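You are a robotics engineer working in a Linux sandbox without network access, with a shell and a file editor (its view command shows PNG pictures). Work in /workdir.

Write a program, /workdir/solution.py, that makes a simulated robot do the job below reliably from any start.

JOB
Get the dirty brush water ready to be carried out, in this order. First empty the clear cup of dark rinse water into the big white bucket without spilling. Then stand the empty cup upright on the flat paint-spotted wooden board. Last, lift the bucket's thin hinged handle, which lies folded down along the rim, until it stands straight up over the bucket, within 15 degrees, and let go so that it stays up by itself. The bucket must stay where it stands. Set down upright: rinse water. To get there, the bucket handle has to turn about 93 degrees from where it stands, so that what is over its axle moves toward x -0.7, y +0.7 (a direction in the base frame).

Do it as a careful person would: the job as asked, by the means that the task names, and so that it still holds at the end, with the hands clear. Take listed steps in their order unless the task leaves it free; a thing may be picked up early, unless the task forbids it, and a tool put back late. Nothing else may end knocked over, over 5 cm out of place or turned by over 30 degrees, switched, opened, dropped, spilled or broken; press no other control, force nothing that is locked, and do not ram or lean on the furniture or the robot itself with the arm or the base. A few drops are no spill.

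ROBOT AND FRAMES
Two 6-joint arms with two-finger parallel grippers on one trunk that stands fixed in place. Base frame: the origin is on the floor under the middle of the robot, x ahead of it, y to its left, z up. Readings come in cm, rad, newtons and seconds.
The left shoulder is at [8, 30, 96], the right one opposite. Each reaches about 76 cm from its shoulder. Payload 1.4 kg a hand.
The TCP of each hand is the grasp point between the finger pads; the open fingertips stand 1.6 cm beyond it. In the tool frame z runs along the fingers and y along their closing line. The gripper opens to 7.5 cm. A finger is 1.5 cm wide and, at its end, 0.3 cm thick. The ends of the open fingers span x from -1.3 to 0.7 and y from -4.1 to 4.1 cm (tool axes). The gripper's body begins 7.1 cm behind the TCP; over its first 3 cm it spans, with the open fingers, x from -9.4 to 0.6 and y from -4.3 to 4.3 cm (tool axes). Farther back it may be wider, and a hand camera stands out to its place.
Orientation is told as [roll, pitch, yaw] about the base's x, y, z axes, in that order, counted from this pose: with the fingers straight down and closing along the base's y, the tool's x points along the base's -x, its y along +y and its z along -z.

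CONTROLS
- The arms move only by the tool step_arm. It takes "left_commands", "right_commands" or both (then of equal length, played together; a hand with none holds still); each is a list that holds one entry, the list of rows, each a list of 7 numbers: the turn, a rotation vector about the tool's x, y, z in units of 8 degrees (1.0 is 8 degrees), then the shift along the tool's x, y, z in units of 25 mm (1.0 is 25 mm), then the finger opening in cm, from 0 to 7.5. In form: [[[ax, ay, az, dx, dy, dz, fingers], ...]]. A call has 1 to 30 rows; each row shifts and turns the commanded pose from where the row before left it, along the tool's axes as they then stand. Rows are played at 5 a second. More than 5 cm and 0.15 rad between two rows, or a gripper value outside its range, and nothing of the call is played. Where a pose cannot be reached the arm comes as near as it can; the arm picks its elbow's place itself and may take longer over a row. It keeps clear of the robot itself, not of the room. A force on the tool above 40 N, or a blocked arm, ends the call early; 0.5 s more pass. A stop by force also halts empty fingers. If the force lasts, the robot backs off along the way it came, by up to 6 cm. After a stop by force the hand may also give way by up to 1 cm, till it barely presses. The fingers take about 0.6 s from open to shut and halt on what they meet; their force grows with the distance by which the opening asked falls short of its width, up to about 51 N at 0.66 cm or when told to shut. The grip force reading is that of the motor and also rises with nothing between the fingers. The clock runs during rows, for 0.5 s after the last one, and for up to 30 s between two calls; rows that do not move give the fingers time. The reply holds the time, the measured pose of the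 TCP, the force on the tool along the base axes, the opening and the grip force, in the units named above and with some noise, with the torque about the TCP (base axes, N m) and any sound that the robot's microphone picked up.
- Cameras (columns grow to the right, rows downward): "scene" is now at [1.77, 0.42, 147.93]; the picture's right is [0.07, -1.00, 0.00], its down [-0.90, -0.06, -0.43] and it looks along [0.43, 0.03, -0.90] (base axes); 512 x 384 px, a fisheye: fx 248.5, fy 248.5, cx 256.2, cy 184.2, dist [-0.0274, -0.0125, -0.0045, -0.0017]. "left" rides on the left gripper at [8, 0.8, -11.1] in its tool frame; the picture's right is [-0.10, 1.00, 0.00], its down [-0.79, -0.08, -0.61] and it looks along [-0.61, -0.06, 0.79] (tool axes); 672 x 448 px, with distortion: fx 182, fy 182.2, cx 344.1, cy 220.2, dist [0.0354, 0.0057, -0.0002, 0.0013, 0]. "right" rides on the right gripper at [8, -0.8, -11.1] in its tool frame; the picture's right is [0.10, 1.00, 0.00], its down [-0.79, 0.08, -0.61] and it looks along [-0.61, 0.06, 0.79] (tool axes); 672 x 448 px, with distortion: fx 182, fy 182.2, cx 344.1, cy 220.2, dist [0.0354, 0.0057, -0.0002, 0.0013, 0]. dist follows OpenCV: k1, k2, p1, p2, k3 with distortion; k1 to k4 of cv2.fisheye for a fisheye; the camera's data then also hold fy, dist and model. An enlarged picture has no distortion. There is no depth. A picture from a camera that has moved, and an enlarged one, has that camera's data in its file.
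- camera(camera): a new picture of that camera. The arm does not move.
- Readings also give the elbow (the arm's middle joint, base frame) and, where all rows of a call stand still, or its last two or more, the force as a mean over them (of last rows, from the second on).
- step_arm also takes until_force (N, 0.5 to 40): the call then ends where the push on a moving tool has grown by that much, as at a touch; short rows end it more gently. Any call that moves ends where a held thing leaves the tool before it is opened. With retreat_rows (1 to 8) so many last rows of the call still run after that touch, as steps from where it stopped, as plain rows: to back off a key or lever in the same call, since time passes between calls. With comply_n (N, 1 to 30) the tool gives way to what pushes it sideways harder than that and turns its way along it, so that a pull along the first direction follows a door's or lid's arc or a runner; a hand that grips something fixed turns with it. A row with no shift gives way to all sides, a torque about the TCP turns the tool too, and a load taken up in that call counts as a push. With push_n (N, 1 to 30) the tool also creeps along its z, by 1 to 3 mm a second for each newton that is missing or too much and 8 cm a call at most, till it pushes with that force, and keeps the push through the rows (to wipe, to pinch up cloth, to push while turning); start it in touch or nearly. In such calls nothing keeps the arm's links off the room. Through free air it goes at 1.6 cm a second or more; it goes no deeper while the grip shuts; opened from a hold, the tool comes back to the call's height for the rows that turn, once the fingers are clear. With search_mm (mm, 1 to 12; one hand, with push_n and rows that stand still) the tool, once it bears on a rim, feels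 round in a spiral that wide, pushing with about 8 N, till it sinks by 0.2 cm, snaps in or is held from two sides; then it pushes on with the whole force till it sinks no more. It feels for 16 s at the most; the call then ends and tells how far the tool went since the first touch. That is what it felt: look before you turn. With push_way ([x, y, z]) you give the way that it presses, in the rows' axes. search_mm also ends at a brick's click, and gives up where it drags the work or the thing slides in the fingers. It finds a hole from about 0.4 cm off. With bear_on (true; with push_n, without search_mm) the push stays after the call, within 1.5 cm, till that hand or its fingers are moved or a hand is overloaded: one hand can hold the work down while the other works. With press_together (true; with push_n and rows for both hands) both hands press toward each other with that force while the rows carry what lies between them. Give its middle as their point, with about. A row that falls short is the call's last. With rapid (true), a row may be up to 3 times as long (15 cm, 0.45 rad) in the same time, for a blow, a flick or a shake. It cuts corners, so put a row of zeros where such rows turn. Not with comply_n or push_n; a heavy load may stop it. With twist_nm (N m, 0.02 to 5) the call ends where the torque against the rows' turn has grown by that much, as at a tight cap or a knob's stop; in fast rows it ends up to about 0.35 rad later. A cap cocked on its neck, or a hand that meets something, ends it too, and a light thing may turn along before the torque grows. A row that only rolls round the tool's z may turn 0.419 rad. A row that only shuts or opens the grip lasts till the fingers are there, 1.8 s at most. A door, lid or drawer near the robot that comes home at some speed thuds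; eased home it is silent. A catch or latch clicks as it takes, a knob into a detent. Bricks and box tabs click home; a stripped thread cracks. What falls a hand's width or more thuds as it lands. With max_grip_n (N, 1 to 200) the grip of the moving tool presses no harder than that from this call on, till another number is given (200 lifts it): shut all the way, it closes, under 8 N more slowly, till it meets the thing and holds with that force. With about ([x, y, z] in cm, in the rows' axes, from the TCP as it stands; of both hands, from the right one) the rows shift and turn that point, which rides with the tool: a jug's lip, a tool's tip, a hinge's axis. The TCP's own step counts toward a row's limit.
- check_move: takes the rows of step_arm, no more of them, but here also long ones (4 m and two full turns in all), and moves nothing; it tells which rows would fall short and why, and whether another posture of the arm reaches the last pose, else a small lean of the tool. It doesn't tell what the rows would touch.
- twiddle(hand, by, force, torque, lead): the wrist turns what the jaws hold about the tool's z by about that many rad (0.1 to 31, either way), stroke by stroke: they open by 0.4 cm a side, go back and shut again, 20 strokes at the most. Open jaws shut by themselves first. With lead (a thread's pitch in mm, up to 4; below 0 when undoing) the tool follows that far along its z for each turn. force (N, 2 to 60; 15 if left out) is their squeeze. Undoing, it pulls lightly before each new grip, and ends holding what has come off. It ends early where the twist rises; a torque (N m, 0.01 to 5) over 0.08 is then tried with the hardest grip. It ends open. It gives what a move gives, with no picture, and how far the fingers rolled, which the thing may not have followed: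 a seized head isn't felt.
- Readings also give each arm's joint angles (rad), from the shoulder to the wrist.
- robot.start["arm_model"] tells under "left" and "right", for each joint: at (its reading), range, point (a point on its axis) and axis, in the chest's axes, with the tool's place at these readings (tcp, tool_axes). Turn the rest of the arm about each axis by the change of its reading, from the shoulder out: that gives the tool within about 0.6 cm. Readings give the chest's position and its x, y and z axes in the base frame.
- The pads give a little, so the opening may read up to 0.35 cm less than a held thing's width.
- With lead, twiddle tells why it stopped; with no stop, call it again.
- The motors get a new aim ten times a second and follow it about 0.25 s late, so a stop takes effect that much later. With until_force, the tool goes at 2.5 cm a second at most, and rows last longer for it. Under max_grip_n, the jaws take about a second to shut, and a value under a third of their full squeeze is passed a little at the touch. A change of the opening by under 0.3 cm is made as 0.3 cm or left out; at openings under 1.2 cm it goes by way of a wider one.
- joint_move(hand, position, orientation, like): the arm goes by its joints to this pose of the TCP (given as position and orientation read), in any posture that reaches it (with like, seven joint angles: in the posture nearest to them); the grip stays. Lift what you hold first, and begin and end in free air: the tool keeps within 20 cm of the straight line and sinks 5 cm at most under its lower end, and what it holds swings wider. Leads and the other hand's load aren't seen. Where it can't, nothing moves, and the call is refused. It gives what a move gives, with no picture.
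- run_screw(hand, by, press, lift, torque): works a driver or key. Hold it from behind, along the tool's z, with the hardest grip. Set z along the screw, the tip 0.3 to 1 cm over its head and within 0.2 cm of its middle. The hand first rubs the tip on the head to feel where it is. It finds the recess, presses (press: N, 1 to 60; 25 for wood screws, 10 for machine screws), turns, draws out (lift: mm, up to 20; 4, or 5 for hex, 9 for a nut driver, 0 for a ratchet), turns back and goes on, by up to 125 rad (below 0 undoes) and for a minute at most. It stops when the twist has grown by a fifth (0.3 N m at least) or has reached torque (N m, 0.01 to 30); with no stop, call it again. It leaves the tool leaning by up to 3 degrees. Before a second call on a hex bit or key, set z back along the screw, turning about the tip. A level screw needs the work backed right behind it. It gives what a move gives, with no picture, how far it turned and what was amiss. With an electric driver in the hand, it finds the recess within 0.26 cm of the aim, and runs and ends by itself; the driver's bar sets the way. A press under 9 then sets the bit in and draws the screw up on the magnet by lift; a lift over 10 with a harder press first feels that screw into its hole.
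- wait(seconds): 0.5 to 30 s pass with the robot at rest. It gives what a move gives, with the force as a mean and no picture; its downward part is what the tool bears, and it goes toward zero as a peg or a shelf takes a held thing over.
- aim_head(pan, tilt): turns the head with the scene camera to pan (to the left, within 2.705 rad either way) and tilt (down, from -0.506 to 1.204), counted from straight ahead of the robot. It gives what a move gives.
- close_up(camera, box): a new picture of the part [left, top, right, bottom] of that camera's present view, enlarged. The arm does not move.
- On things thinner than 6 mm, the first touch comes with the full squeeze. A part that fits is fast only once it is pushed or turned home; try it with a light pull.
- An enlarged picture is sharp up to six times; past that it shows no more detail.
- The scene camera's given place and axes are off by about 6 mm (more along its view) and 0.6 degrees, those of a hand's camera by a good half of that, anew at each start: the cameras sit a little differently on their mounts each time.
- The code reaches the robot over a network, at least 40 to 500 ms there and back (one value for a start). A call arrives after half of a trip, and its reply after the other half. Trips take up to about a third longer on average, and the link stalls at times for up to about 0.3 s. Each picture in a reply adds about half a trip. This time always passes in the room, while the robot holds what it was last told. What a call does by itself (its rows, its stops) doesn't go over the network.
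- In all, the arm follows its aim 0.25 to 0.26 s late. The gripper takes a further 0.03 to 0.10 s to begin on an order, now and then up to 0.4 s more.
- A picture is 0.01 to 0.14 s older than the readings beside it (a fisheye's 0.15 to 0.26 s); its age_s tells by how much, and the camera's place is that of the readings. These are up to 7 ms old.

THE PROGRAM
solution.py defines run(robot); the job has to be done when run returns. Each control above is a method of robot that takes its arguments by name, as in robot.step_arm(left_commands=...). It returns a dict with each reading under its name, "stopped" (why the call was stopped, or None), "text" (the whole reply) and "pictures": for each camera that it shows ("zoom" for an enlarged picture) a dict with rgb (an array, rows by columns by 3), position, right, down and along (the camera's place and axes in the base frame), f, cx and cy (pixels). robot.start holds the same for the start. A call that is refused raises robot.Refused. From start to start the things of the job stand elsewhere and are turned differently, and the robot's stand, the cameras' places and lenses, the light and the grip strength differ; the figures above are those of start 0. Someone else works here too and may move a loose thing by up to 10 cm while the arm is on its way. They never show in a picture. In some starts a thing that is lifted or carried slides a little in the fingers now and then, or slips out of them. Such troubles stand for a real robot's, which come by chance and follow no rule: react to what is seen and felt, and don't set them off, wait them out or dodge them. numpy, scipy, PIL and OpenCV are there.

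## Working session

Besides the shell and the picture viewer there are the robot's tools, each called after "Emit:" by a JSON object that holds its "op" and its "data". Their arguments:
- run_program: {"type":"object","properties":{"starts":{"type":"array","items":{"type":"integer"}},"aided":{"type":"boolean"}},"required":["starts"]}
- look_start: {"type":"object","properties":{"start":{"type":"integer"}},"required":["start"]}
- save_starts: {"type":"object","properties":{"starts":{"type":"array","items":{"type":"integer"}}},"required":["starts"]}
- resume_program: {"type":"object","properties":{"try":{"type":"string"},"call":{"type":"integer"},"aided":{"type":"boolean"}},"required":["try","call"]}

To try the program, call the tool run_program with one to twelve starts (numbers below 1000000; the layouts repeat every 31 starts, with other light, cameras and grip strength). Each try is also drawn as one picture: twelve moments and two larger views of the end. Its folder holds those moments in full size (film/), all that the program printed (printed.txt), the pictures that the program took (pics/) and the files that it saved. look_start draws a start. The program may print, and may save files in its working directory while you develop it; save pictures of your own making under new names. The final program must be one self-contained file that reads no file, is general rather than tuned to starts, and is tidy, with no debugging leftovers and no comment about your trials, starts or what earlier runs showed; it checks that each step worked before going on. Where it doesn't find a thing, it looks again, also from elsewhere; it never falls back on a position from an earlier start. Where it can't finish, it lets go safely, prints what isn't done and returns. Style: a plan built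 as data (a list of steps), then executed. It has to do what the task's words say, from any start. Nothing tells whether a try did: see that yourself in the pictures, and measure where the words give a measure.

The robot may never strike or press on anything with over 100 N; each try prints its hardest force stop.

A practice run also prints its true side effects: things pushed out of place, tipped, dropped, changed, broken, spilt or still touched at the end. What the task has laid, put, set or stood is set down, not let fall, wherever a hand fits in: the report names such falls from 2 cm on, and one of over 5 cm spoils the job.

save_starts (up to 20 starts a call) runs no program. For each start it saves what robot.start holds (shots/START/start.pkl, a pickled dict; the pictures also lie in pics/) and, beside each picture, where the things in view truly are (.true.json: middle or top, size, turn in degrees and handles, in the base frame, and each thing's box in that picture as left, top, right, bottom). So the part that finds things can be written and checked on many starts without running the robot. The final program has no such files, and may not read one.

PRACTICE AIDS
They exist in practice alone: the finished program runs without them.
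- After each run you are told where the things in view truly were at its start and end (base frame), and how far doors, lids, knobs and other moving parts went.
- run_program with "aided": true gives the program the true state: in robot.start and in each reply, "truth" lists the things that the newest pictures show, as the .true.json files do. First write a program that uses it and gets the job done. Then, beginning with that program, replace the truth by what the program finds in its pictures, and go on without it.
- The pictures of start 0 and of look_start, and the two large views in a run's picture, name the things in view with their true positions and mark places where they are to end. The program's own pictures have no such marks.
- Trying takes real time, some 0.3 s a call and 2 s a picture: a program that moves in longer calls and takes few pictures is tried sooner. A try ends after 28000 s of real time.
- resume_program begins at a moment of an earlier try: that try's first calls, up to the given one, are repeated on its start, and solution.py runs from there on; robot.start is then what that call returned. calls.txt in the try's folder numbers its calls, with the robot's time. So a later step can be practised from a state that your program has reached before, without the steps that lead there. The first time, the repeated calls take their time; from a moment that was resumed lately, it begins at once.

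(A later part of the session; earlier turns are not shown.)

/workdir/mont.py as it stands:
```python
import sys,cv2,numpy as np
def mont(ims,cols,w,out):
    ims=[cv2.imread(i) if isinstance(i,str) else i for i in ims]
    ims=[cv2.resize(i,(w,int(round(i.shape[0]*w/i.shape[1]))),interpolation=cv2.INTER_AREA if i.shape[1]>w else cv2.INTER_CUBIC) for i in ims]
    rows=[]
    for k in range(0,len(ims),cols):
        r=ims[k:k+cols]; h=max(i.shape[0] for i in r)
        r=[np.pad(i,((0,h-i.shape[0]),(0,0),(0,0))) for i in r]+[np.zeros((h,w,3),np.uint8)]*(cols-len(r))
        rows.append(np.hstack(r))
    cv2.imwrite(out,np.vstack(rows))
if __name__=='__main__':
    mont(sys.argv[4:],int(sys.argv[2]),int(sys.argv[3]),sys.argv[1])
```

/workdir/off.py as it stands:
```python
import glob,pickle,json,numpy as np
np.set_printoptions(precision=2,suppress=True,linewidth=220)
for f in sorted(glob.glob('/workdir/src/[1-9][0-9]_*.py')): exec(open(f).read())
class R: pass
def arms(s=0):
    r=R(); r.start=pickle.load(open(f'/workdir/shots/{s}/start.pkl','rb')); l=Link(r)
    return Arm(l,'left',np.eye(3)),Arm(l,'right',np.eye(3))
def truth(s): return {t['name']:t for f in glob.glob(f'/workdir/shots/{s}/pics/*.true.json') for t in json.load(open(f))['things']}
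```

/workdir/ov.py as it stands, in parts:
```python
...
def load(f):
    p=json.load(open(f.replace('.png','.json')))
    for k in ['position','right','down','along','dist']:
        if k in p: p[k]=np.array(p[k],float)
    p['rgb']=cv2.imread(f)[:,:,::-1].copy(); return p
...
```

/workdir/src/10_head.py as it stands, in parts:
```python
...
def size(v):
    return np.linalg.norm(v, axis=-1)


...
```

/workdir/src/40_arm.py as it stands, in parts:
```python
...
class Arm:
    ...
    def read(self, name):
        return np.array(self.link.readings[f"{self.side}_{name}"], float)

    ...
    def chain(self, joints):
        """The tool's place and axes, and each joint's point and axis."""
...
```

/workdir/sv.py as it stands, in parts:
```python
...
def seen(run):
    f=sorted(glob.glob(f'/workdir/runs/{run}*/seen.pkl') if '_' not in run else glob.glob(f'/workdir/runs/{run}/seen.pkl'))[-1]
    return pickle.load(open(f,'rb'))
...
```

```bash
cd /workdir && cat > t6.py <<'EOF'
exec(open('off.py').read())
import re,collections
l,r=arms()
D=pickle.load(open('runs/015_start0/chk.pkl','rb'))
c=collections.Counter(re.sub(r'[-\d.]+','#',d[5]) for d in D)
for k,v in c.most_common(12): print(v,k[:400])
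import matplotlib; matplotlib.use('Agg'); import matplotlib.pyplot as plt
A=np.array([d[:4] for d in D]); bad=np.array(['body' in d[5] for d in D]); other=np.array(['short' in d[5] and 'body' not in d[5] for d in D])
W=np.array([r.chain(d[4])[2][3] for d in D]); W5=np.array([r.chain(d[4])[2][4] for d in D])
f,ax=plt.subplots(2,2,figsize=(13,11))
col=np.where(bad,'r',np.where(other,'b','g'))
ax[0,0].scatter(A[:,1],A[:,2],c=col,s=12); ax[0,0].set_title('r,z')
ax[0,1].scatter(A[:,1],A[:,0],c=col,s=12); ax[0,1].set_title('r,az')
ax[1,0].scatter(A[:,1],A[:,3],c=col,s=12); ax[1,0].set_title('r,bend')
ax[1,1].scatter(size((W-r.points[0])[:,:2]),W[:,2],c=col,s=12); ax[1,1].set_title('wrist r,z')
plt.tight_layout(); plt.savefig('v/a.png',dpi=80)
EOF
python3 t6.py
```

```text
777 every row is in reach
54 right hand would fall short: row # (row #: the arm would meet the robot's body; short by # cm and # rad; no clear posture reaches the last pose from here; it does with the tool turned by [#, #, #] rad about the base axes)
13 right hand would fall short: row # (row #: the arm would meet the robot's body; short by # cm and # rad; no clear posture reaches the last pose from here)
3 right hand would fall short: row # (row #: the arm would meet the other arm; short by # cm and # rad; no clear posture reaches the last pose from here; it does with the tool turned by [#, #, #] rad about the base axes)Traceback (most recent call last):
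  File "/workdir/t6.py", line 7, in <module>
    import matplotlib; matplotlib.use('Agg'); import matplotlib.pyplot as plt
    ^^^^^^^^^^^^^^^^^
ModuleNotFoundError: No module named 'matplotlib'
```

```bash
cd /workdir && cat > t6.py <<'EOF'
exec(open('off.py').read())
l,r=arms()
D=pickle.load(open('runs/015_start0/chk.pkl','rb'))
A=np.array([d[:4] for d in D]); bad=np.array(['body' in d[5] for d in D]); other=np.array(['short' in d[5] and 'body' not in d[5] for d in D])
W=np.array([r.chain(d[4])[2][3] for d in D]); E=np.array([r.chain(d[4])[2][2] for d in D]); Q=np.array([d[4] for d in D])
def sc(x,y,t):
    im=np.full((420,520,3),255,np.uint8)
    for a,b,k,o in zip(x,y,bad,other):
        cv2.circle(im,(int(20+480*(a-x.min())/np.ptp(x)),int(400-370*(b-y.min())/np.ptp(y))),3,(0,0,255) if k else (255,0,0) if o else (0,160,0),-1)
    cv2.putText(im,f'{t} x {x.min():.1f}..{x.max():.1f} y {y.min():.1f}..{y.max():.1f}',(10,18),0,.55,(0,0,0)); return im
cv2.imwrite('v/a.png',np.vstack([np.hstack([sc(A[:,1],A[:,2],'r,z'),sc(A[:,1],A[:,0],'r,az'),sc(A[:,1],A[:,3],'r,bend')]),np.hstack([sc(size((W-r.points[0])[:,:2]),W[:,2],'wrist r z'),sc(Q[:,1],Q[:,2],'J2 J3'),sc(W[:,0],W[:,1],'wrist x y')])]))
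EOF
python3 t6.py
```

```text
(no output)
```

View /workdir/v/a.png

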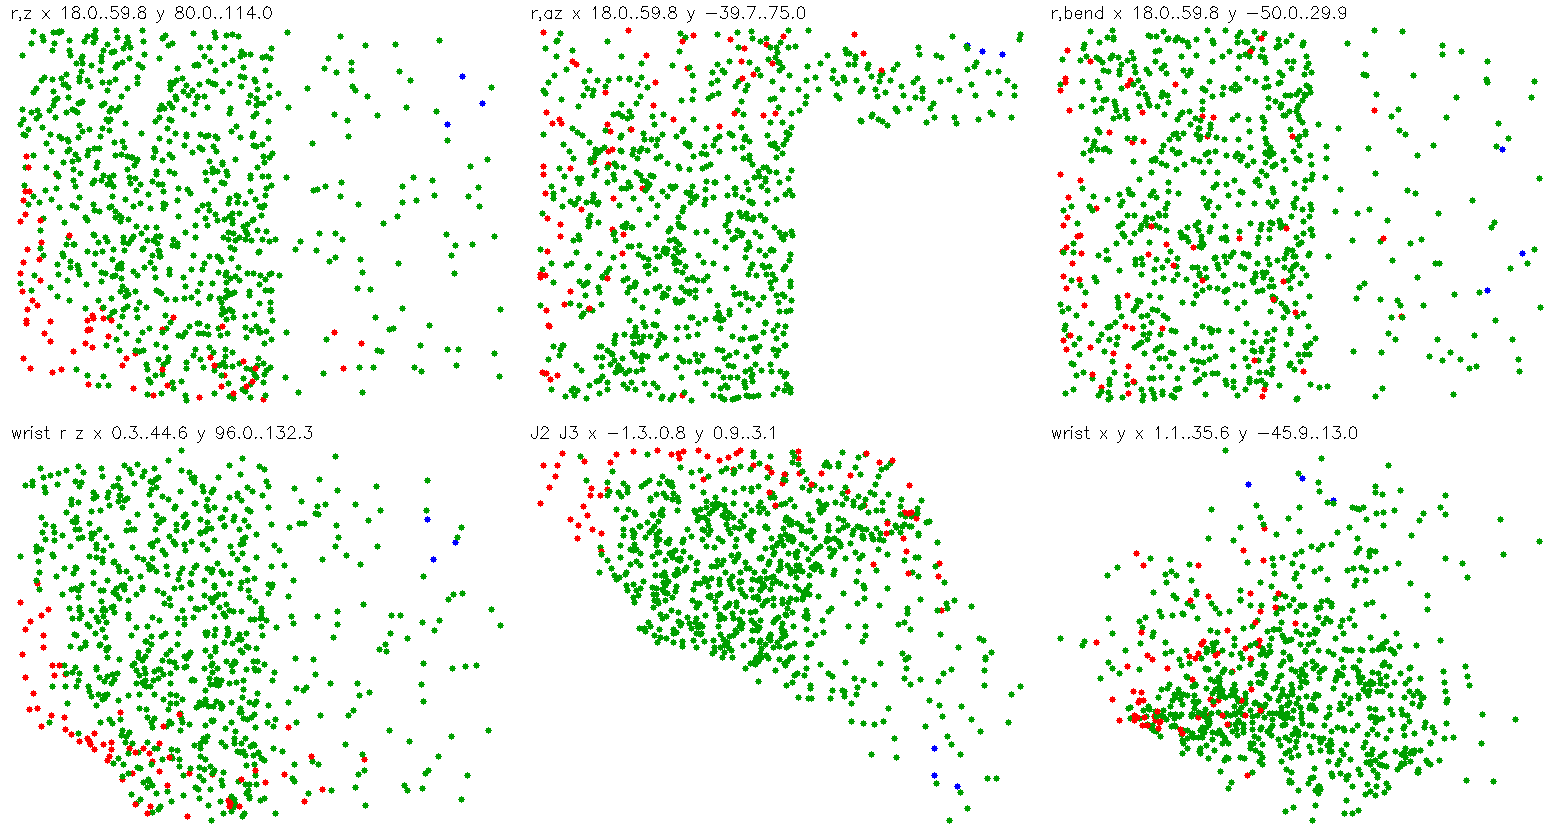

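```bash
cd /workdir && cat >> t6.py <<'EOF'
P=np.array([r.chain(d[4])[0] for d in D])
for i in sorted(np.where(bad)[0],key=lambda i:-P[i,0])[:45]: print(P[i],A[i],Q[i],W[i],D[i][5].split('short by')[1][:20])
cv2.imwrite('v/a.png',np.hstack([sc(P[:,0],P[:,2],'x,z'),sc(P[P[:,2]<90,0],P[P[:,2]<90,1],'x,y low')]))
EOF
python3 t6.py
```

```text
[31.18 -0.82 82.87] [ 49.19  38.53  82.87 -30.99] [ 1.08  0.3   2.53 -0.59  2.21  0.44] [16.85 -9.73 99.61]  2.1 cm and 0.052 ra
[ 31.05 -27.51  88.38] [ 5.64 25.17 88.38 12.01] [-0.09 -0.71  3.   -0.16  1.23 -0.21] [ 13.17 -30.63 104.43]  0.4 cm and 0.0 rad;
[30.83 -1.92 83.54] [ 48.5   37.47  83.54 -24.4 ] [ 1.04  0.23  2.62 -0.67  2.09  0.34] [ 16.6  -12.1   99.93]  1.2 cm and 0.035 ra
[ 30.8  -24.95  87.53] [11.46 25.31 87.53  5.95] [ 0.1  -0.69  3.04 -0.25  1.4  -0.1 ] [ 12.81 -29.26 103.4 ]  1.0 cm and 0.0 rad;
[ 30.26 -18.27  83.18] [ 25.76  26.94  83.18 -34.62] [ 0.84 -0.07  2.91 -0.46  2.38  0.66] [ 14.8  -20.17 100.68]  3.7 cm and 0.087 ra
[ 29.88 -48.79  86.51] [-38.23  30.41  86.5   11.33] [-0.8  -0.23  2.91 -0.56  1.29 -0.17] [ 14.58 -38.75 102.47]  2.0 cm and 0.017 ra
[ 29.88 -30.88  86.42] [ -2.16  23.9   86.42 -27.51] [ 0.37 -0.53  2.99 -0.15  2.31  0.55] [ 14.18 -26.81 103.54]  1.8 cm and 0.035 ra
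[29.82 -6.24 80.26] [ 44.91  33.63  80.26 -15.14] [ 0.93  0.33  2.84 -1.04  1.92  0.21] [ 15.47 -17.31  96.33]  1.9 cm and 0.017 ra
[ 29.66 -24.42  87.79] [13.23 24.31 87.79  5.62] [ 0.13 -0.81  3.05 -0.14  1.4  -0.1 ] [ 11.79 -29.2  103.67]  1.7 cm and 0.0 rad;
[28.88 -3.64 83.15] [ 49.02  34.89  83.15 -41.44] [ 1.16  0.23  2.56 -0.38  2.41  0.69] [ 14.8   -9.77 100.78]  5.9 cm and 0.209 ra
[ 28.48 -20.56  87.5 ] [ 22.73  24.37  87.5  -45.95] [ 0.9  -0.27  2.72  0.27  2.56  1.08] [ 15.36 -18.14 106.36]  2.0 cm and 0.07 rad
[28.13 12.33 85.22] [ 62.39  47.75  85.22 -31.95] [ 1.26  0.47  2.11 -0.35  2.19  0.42] [ 15.81   0.58 101.87]  3.6 cm and 0.105 ra
[ 27.85 -34.39  95.15] [-11.4   22.29  95.15   7.83] [-0.36 -1.07  2.78  0.4   1.31 -0.15] [  9.75 -31.39 111.1 ]  0.4 cm and 0.0 rad;
[ 26.54 -32.13  85.4 ] [ -5.98  20.65  85.4  -38.6 ] [ 0.5  -0.46  2.93  0.2   2.55  1.02] [ 14.91 -25.15 104.13]  4.4 cm and 0.105 ra
[ 26.37 -22.78  82.78] [ 19.47  21.61  82.78 -47.27] [ 0.93 -0.11  2.85  0.15  2.6   1.27] [ 14.44 -18.6  102.06]  8.2 cm and 0.244 ra
[26.08 -8.17 80.38] [ 47.36  29.64  80.38 -17.15] [ 1.02  0.25  2.99 -1.09  2.    0.26] [ 12.31 -19.6   96.57]  8.9 cm and 0.105 ra
[ 26.02 -16.86  81.39] [ 33.25  23.94  81.39 -48.68] [ 1.1   0.05  2.81 -0.04  2.59  1.19] [ 13.17 -15.73 100.52]  9.8 cm and 0.297 ra
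[ 25.81 -33.57  86.13] [-10.26  20.13  86.13 -29.64] [ 0.39 -0.75  3.02  0.18  2.44  0.76] [ 12.12 -27.49 104.  ]  4.4 cm and 0.087 ra
[ 25.45 -26.17  96.47] [ 11.07  19.82  96.47 -14.36] [ 0.56 -1.14  2.72  0.61  2.09  0.34] [  8.12 -28.66 112.86]  3.1 cm and 0.035 ra
[ 25.18 -25.    91.  ] [14.55 19.82 91.   -2.63] [ 0.33 -1.32  2.96  0.46  1.67  0.06] [  7.18 -29.58 106.84]  0.5 cm and 0.0 rad;
[ 25.12 -15.03  84.84] [ 38.03  24.28  84.84 -34.52] [ 1.12 -0.31  2.95 -0.2   2.42  0.72] [ 10.83 -20.09 102.59]  5.5 cm and 0.14 rad
[ 25.02 -15.46  86.51] [ 37.36  23.93  86.51 -42.83] [ 1.16 -0.3   2.8   0.15  2.54  0.99] [ 11.45 -17.52 105.14]  3.3 cm and 0.105 ra
[ 24.77 -17.28  84.42] [ 34.08  22.67  84.42 -39.97] [ 1.13 -0.29  2.92 -0.01  2.53  0.95] [ 11.04 -19.37 102.95]  6.4 cm and 0.175 ra
[ 24.66 -11.95  87.29] [ 44.02  25.95  87.29 -12.53] [ 0.95 -0.58  3.01 -0.3   1.92  0.21] [ 10.63 -23.43 103.34]  1.9 cm and 0.017 ra
[ 24.52 -27.98  88.33] [ 6.17 18.63 88.33 25.6 ] [-0.5  -1.02  2.98  0.47  0.72 -0.72] [  9.91 -32.1  106.06]  1.1 cm and 0.017 ra
[ 24.46 -30.32  97.03] [-1.05 18.47 97.03 19.53] [-0.55 -1.12  2.67  0.76  0.85 -0.54] [  8.19 -31.31 114.09]  1.8 cm and 0.017 ra
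[ 24.13 -33.85 102.38] [-12.04  18.54 102.38 -17.1 ] [ 0.27 -1.06  2.45  0.86  2.23  0.46] [  7.93 -29.44 119.17]  1.0 cm and 0.017 ra
[ 24.07 -30.54  91.6 ] [-1.78 18.08 91.6  16.82] [-0.53 -1.27  2.9   0.63  0.9  -0.47] [  7.38 -30.8  108.43]  1.0 cm and 0.017 ra
[ 24.05 -35.43  99.15] [-16.79  18.85  99.15  12.44] [-0.66 -1.16  2.61  0.73  1.08 -0.32] [  7.05 -30.78 115.48]  3.1 cm and 0.035 ra
[ 24.   -30.27  96.4 ] [-0.92 18.   96.41 -1.36] [ 0.03 -1.34  2.73  0.7   1.63  0.04] [  5.41 -30.   112.23]  5.2 cm and 0.0 rad;
[ 23.98 -35.33 101.36] [-16.58  18.76 101.36  -6.34] [-0.09 -1.17  2.53  0.75  1.84  0.16] [  6.43 -30.01 117.32]  3.1 cm and 0.017 ra
[23.9   0.83 86.77] [ 59.84  35.63  86.77 -49.18] [1.37 0.17 2.38 0.01 2.5  0.88] [ 11.08  -5.41 105.08]  2.0 cm and 0.105 ra
[ 23.89 -24.65  93.8 ] [ 16.59  18.67  93.8  -10.67] [ 0.62 -1.3   2.83  0.62  2.01  0.27] [  6.71 -29.47 110.01]  4.8 cm and 0.035 ra
[23.7   2.   80.63] [ 61.04  36.55  80.63 -28.28] [ 1.29  0.36  2.65 -0.78  2.17  0.41] [ 11.77 -10.25  97.24]  8.2 cm and 0.192 ra
[23.59 12.7  82.93] [ 67.6   46.16  82.93 -15.12] [ 1.27  0.46  2.31 -0.65  1.88  0.18] [14.3  -3.   98.93]  5.8 cm and 0.087 ra
[ 23.53 -13.35  86.48] [43.5  24.16 86.48 19.04] [ 0.45 -0.62  3.05 -0.23  1.03 -0.35] [ 12.49 -26.81 102.92]  1.2 cm and 0.017 ra
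[ 23.46 -18.99  87.24] [32.18 20.63 87.24 23.16] [ 0.09 -0.92  3.04  0.18  0.84 -0.54] [ 11.04 -29.52 104.32]  2.5 cm and 0.035 ra
[23.33 -8.1  81.11] [ 51.62  27.91  81.11 -20.83] [ 1.16  0.14  3.03 -0.98  2.1   0.34] [ 10.42 -19.87  97.52]  9.1 cm and 0.14 rad
[ 22.83 -22.35  99.13] [24.37 18.47 99.13 18.54] [-0.09 -1.1   2.58  0.8   0.87 -0.5 ] [  8.3  -30.18 116.08]  1.5 cm and 0.017 ra
[ 22.75 -12.93  87.33] [45.51 23.9  87.33 17.87] [ 0.5  -0.71  3.03 -0.14  1.05 -0.33] [ 11.96 -26.73 103.7 ]  1.8 cm and 0.017 ra
[ 22.49 -40.39  88.67] [-32.25  19.5   88.67 -14.74] [-0.18 -1.24  3.03  0.4   2.11  0.36] [  8.26 -30.39 105.11]  0.4 cm and 0.0 rad;
[22.44  4.55 81.69] [64.54 38.25 81.69  6.93] [ 1.07  0.33  2.68 -0.9   1.42 -0.09] [ 15.5  -12.62  97.55]  2.5 cm and 0.017 ra
[ 21.85 -39.64  87.32] [-31.35  18.56  87.32 -39.11] [ 0.16 -0.6   2.87  0.56  2.59  1.21] [ 15.54 -28.48 106.49]  2.4 cm and 0.052 ra
[ 21.83 -20.78  83.8 ] [ 30.16  18.31  83.8  -37.1 ] [ 1.24 -0.49  3.01  0.27  2.58  1.16] [  8.87 -21.71 102.87]  8.2 cm and 0.175 ra
[ 21.81 -40.37  82.94] [-33.31  18.92  82.94 -36.05] [ 0.09 -0.43  3.05  0.09  2.56  1.06] [ 14.41 -29.22 101.78]  5.4 cm and 0.122 ra
```

View /workdir/v/a.png

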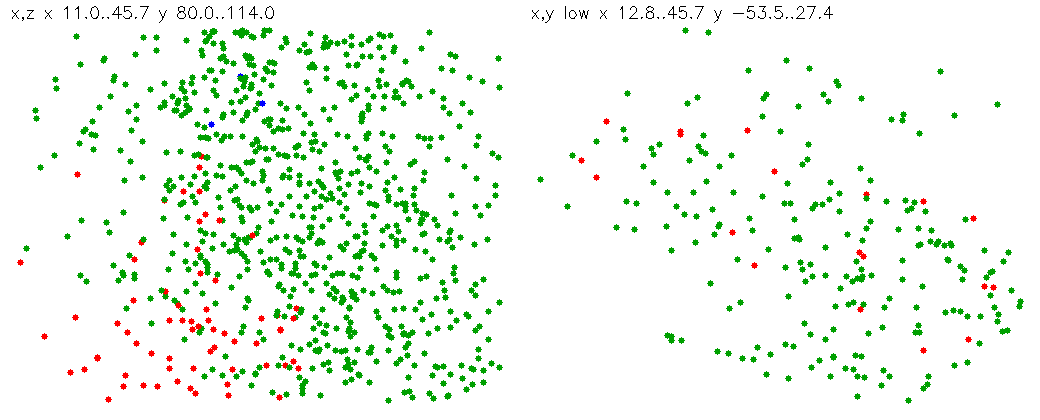

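```bash
cd /workdir && for r in 0 8 13 17; do ls runs/014_start$r/pics/*zoom.png | awk -F/ '{print $4}' | tr '\n' ' '; echo; done; cat sv.py; python3 - <<'EOF'
import pickle,cv2,numpy as np
ims=[]
for r in (0,8,13,17):
    S=pickle.load(open(f'/workdir/runs/014_start{r}/seen.pkl','rb'))
    v=[s for s in S if 'tool' in s[2]][:2]
    ims.append(np.vstack([cv2.resize(s[2]['rgb'],(380,380))[...,::-1] for s in v]))
cv2.imwrite('/workdir/v/a.png',np.hstack(ims))
EOF
```

```text
007_zoom.png 008_zoom.png 009_zoom.png 010_zoom.png 011_zoom.png 012_zoom.png 013_zoom.png 014_zoom.png 015_zoom.png 016_zoom.png 021_zoom.png 022_zoom.png 023_zoom.png 025_zoom.png 028_zoom.png 037_zoom.png 044_zoom.png 
007_zoom.png 008_zoom.png 009_zoom.png 010_zoom.png 011_zoom.png 012_zoom.png 013_zoom.png 014_zoom.png 015_zoom.png 016_zoom.png 021_zoom.png 022_zoom.png 023_zoom.png 025_zoom.png 029_zoom.png 037_zoom.png 044_zoom.png 
007_zoom.png 008_zoom.png 009_zoom.png 010_zoom.png 011_zoom.png 012_zoom.png 013_zoom.png 014_zoom.png 015_zoom.png 016_zoom.png 021_zoom.png 022_zoom.png 023_zoom.png 029_zoom.png 033_zoom.png 041_zoom.png 048_zoom.png 052_zoom.png 056_zoom.png 062_zoom.png 063_zoom.png 064_zoom.png 065_zoom.png 066_zoom.png 067_zoom.png 072_zoom.png 073_zoom.png 074_zoom.png 076_zoom.png 080_zoom.png 086_zoom.png 091_zoom.png 095_zoom.png 099_zoom.png 100_zoom.png 104_zoom.png 108_zoom.png 112_zoom.png 113_zoom.png 117_zoom.png 121_zoom.png 125_zoom.png 
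007_zoom.png 008_zoom.png 009_zoom.png 010_zoom.png 011_zoom.png 012_zoom.png 013_zoom.png 014_zoom.png 015_zoom.png 016_zoom.png 021_zoom.png 022_zoom.png 023_zoom.png 025_zoom.png 028_zoom.png 037_zoom.png 044_zoom.png 048_zoom.png 051_zoom.png 
"""show: python3 sv.py run name n1,n2 [cols] -- overlays of the last curves matched"""
import sys,glob,pickle,cv2,numpy as np
from mont import mont
np.set_printoptions(precision=2,suppress=True,linewidth=200)
for f in sorted(glob.glob('/workdir/src/[1-9][0-9]_*.py')): exec(open(f).read())
_m=match; LAST=[]
def match(o,reach,axes=np.eye(3)):
    s,f=_m(o,reach,axes); LAST[:]=[c.points+s for c in o]; return s,f
def mkview(d):
    v=View.__new__(View); v.__dict__.update(d); return v
def seen(run):
    f=sorted(glob.glob(f'/workdir/runs/{run}*/seen.pkl') if '_' not in run else glob.glob(f'/workdir/runs/{run}/seen.pkl'))[-1]
    return pickle.load(open(f,'rb'))
def overlay(v,curves,gamma=0.75,text='',crop=True):
    im=(255*(v.rgb[:,:,::-1]/255.)**gamma).astype(np.uint8); x0=y0=0
    if crop and len(curves):
        u=np.vstack([v.pixels(c) for c in curves]); m=(u.min(0)+u.max(0))/2; h=int(min((u.max(0)-u.min(0)).max()*0.62,400)); x0,y0=int(m[0]-h),int(m[1]-h)
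        im=cv2.warpAffine(im,np.float32([[1,0,-x0],[0,1,-y0]]),(2*h,2*h))
    k=600/im.shape[1]; im=cv2.resize(im,None,fx=k,fy=k,interpolation=cv2.INTER_CUBIC)
    for c in curves:
        for u in v.pixels(c): cv2.circle(im,(int((u[0]-x0+.5)*k),int((u[1]-y0+.5)*k)),2,(0,0,255),-1)
    if v.axes[2,1]>0.3: im=im[::-1,::-1].copy()
    cv2.putText(im,text,(5,22),0,0.7,(0,255,255),2); return im
if __name__=='__main__':
    ims=[]
    for spec in sys.argv[2:]:
        run,ns=spec.split(':'); ns=[int(x) for x in ns.split(',')]
        for n,name,d,a,k,r,t in seen(run):
            if n in ns:
                v=mkview(d); LAST[:]=[]; r2=globals()[name](v,*a,**k); print(run,n,name,r,r2); ims.append(overlay(v,LAST,text=f'{run} {n}'))
    c=int(sys.argv[1]); mont(ims,c,min(600,1500//c),'/workdir/v/a.png')
```

View /workdir/v/a.png

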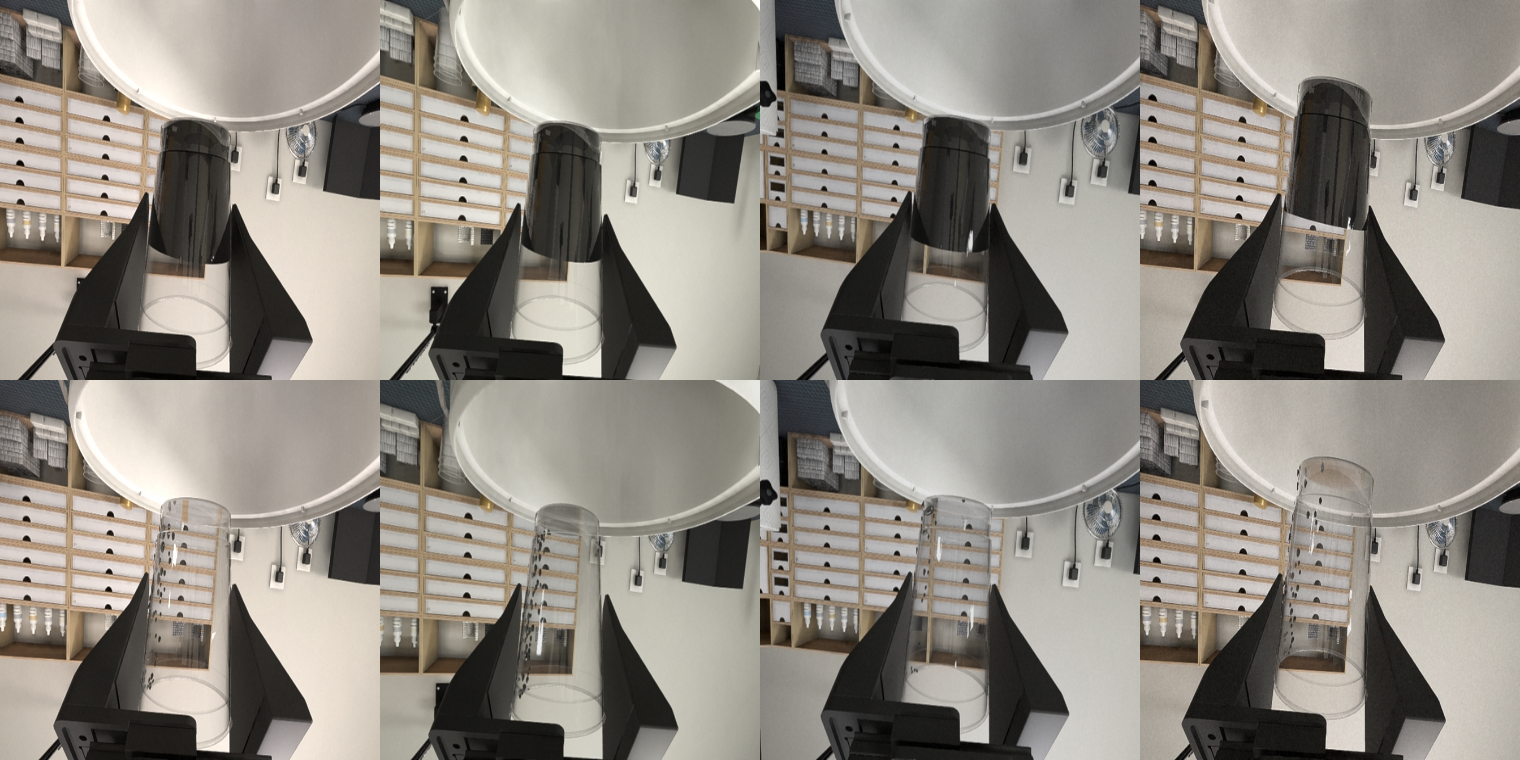

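```bash
cd /workdir && for r in 17 13; do grep -E 'see_cup|held' runs/014_start$r/dbg.txt | sed 's/  */ /g' | cut -c1-200 | sed -n '10,20p'; echo; done; grep -n "^29 \|^30 \|^31 " runs/014_start17/texts.txt | cut -c1-1500
```

```text
[25 22s] see_cup [ 42.65 -40.59 76.05] 0.36 T:cup c=[42.4, -40.2, 81.0] t=0 y=-140.0
[32 34s] see_cup [ 45.02 -6.94 106.72] 0.27 T:cup c=[43.3, -6.5, 110.3] t=6 y=-120.0
[32 34s] held [1.2 0.49 0. ] 6.7 [ 43.22 -7.42 111.72]
[37 50s] see_cup [ 44.97 -6.82 106.07] 0.22 T:cup c=[43.5, -6.2, 109.5] t=7 y=-121.0
[37 50s] held [1.05 0.15 0.12] 6.68 [ 43.43 -7.07 110.97]
[40 56s] see_cup [38.23 13.17 79.1 ] 0.21 T:cup c=[37.2, 13.0, 81.9] t=5 y=-106.0
[40 56s] held [0.25 0.36 0.29] 6.68 [37.43 12.59 83.81]
[43 59s] see_cup [39.63 13.83 78.19] 0.23 T:cup c=[37.6, 13.3, 81.3] t=9 y=-107.0
[43 59s] held [0.78 0.38 0.04] 6.68 [38.12 13.18 83.13]

[29 28s] see_cup [ 65.66 -33.96 76. ] 0.33 T:cup c=[64.7, -34.3, 81.0] t=0 y=91.0
[35 41s] see_cup [ 53.46 -10.69 107.45] 0.26 T:cup c=[53.5, -10.9, 112.2] t=3 y=92.0
[35 41s] held [ 0.02 -0.04 0.34] 6.45 [ 52.77 -10.56 112.1 ]
[40 57s] see_cup [ 54.66 -10.55 106.58] 0.23 T:cup c=[53.8, -10.9, 111.5] t=4 y=91.0
[40 57s] held [ 1.06 -0.03 0.04] 6.42 [ 53.02 -10.54 111.55]
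[43 63s] see_cup [47.99 6.82 79.52] 0.18 T:cup c=[49.1, 7.2, 83.6] t=6 y=100.0
[43 63s] held [-0.41 -0.51 0.74] 6.18 [47.8 7.25 83.78]
[47 66s] see_cup [48.03 7.01 77.18] 0.2 T:cup c=[49.2, 7.3, 81.2] t=6 y=100.0
[47 66s] held [-0.38 -0.48 0.71] 6.18 [47.82 7.42 81.47]
[51 76s] see_cup [ 63.82 -44.14 76. ] 0.21 T:cup c=[48.7, 7.2, 81.0] t=0 y=100.0
[52 76s] see_cup [ 63.36 -44.39 76. ] 0.21 T:cup c=[48.7, 7.2, 81.0] t=0 y=100.0

29:29 step_arm {'stopped': None, 'text': "clock: 27.5\nleft_position: [26.9, 44.95, 102.06]\nleft_orientation: [0.002, -1.044, 0.436]\nleft_ft_force: [0.9, 0.8, 1.8]\nleft_torque: [-0.05, 0.04, 0.02]\nleft_opening: 7.5\nleft_finger_force: 0.1\nleft_joint angles: [-0.78, -0.82, 0.0, 2.468, 0.475, 1.278, -0.178]\nleft_elbow: [-6.31, 17.79, 114.02]\nright_position: [40.73, -39.71, 82.82]\nright_orientation: [0.077, -1.007, -0.333]\nright_ft_force: [2.6, 0.0, -5.2]\nright_torque: [-0.02, -0.12, -0.04]\nright_opening: 6.73\nright_finger_force: 5.6\nright_joint angles: [-0.297, 0.185, 0.0, 2.735, -0.787, 1.525, 0.019]\nright_elbow: [12.62, -32.0, 121.9]\nright joints allow a turn about the tool's z of: [2.094, -2.094]\nchest position: [0.01, -0.01, 96.0]\nchest axes: [[1.0, 0.0, 0.0], [0.0, 1.0, 0.0], [0.0, 0.0, 1.0]]\nhead pan, tilt: [0.0, 0.85]", 'clock': 27.5, 'left_position': [26.9, 44.95, 102.06], 'left_orientation': [0.002, -1.044, 0.436], 'left_ft_force': [0.9, 0.8, 1.8], 'left_torque': [-0.05, 0.04, 0.02], 'left_opening': 7.5, 'left_finger_force': 0.1, 'left_joint angles': [-0.78, -0.82, 0.0, 2.468, 0.475, 1.278, -0.178], 'left_elbow': [-6.31, 17.79, 114.02], 'right_position': [40.73, -39.71, 82.82], 'right_orientation': [0.077, -1.007, -0.333], 'right_ft_force': [2.6, 0.0, -5.2], 'right_torque': [-0.02, -0.12, -0.04], 'right_opening': 6.73, 'right_finger_force':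 5.6, 'right_joint angles': [-0.297, 0.185, 0.0, 2.735, -0.787, 1.525, 0.019], 'right_elbow': [12.62, -32.0, 121.
30:30 step_arm {'stopped': None, 'text': "clock: 31.9\nleft_position: [26.93, 44.9, 102.05]\nleft_orientation: [0.002, -1.044, 0.434]\nleft_ft_force: [-0.5, 1.1, 1.8]\nleft_torque: [-0.03, 0.01, -0.02]\nleft_opening: 7.5\nleft_finger_force: 0.2\nleft_joint angles: [-0.777, -0.82, 0.0, 2.468, 0.475, 1.278, -0.176]\nleft_elbow: [-6.3, 17.9, 113.99]\nright_position: [37.05, -26.49, 110.55]\nright_orientation: [0.044, -1.024, 0.073]\nright_ft_force: [-2.0, 0.5, -7.6]\nright_torque: [0.02, -0.11, -0.09]\nright_opening: 6.72\nright_finger_force: 12.7\nright_joint angles: [0.099, -0.515, 0.0, 2.011, 0.62, 1.548, 0.014]\nright_elbow: [-4.9, -31.09, 119.0]\nright joints allow a turn about the tool's z of: [2.094, -2.094]\nchest position: [0.01, -0.01, 96.0]\nchest axes: [[1.0, 0.0, 0.0], [0.0, 1.0, 0.0], [0.0, 0.0, 1.0]]\nhead pan, tilt: [0.0, 0.85]", 'clock': 31.9, 'left_position': [26.93, 44.9, 102.05], 'left_orientation': [0.002, -1.044, 0.434], 'left_ft_force': [-0.5, 1.1, 1.8], 'left_torque': [-0.03, 0.01, -0.02], 'left_opening': 7.5, 'left_finger_force': 0.2, 'left_joint angles': [-0.777, -0.82, 0.0, 2.468, 0.475, 1.278, -0.176], 'left_elbow': [-6.3, 17.9, 113.99], 'right_position': [37.05, -26.49, 110.55], 'right_orientation': [0.044, -1.024, 0.073], 'right_ft_force': [-2.0, 0.5, -7.6], 'right_torque': [0.02, -0.11, -0.09], 'right_opening': 6.72, 'right_finger_force': 12.7, 'right_joint angles': [0.099, -0.515, 0.0, 2.011, 0.62, 1.548, 0.014], 'right_elbow': [-4.9, -31.09, 119.
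31:31 step_arm {'stopped': None, 'text': "clock: 34.4\nleft_position: [26.92, 44.9, 102.04]\nleft_orientation: [0.002, -1.044, 0.434]\nleft_ft_force: [0.2, 0.3, 2.0]\nleft_torque: [-0.07, 0.05, -0.05]\nleft_opening: 7.5\nleft_finger_force: 0.0\nleft_joint angles: [-0.777, -0.82, 0.0, 2.468, 0.475, 1.278, -0.176]\nleft_elbow: [-6.3, 17.9, 113.99]\nright_position: [43.32, -6.99, 111.03]\nright_orientation: [0.016, -1.026, 0.121]\nright_ft_force: [-2.9, -5.5, -6.7]\nright_torque: [0.04, 0.0, 0.1]\nright_opening: 6.7\nright_finger_force: 11.5\nright_joint angles: [0.696, 0.021, 0.0, 1.578, 0.592, 2.042, 0.323]\nright_elbow: [7.99, -28.4, 122.41]\nright joints allow a turn about the tool's z of: [1.745, -2.443]\nchest position: [0.01, -0.01, 96.0]\nchest axes: [[1.0, 0.0, 0.0], [0.0, 1.0, 0.0], [0.0, 0.0, 1.0]]\nhead pan, tilt: [0.0, 0.85]", 'clock': 34.4, 'left_position': [26.92, 44.9, 102.04], 'left_orientation': [0.002, -1.044, 0.434], 'left_ft_force': [0.2, 0.3, 2.0], 'left_torque': [-0.07, 0.05, -0.05], 'left_opening': 7.5, 'left_finger_force': 0.0, 'left_joint angles': [-0.777, -0.82, 0.0, 2.468, 0.475, 1.278, -0.176], 'left_elbow': [-6.3, 17.9, 113.99], 'right_position': [43.32, -6.99, 111.03], 'right_orientation': [0.016, -1.026, 0.121], 'right_ft_force': [-2.9, -5.5, -6.7], 'right_torque': [0.04, 0.0, 0.1], 'right_opening': 6.7, 'right_finger_force': 11.5, 'right_joint angles': [0.696, 0.021, 0.0, 1.578, 0.592, 2.042, 0.323], 'right_elbow': [7.99, -28.4, 122.41], "right j
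```

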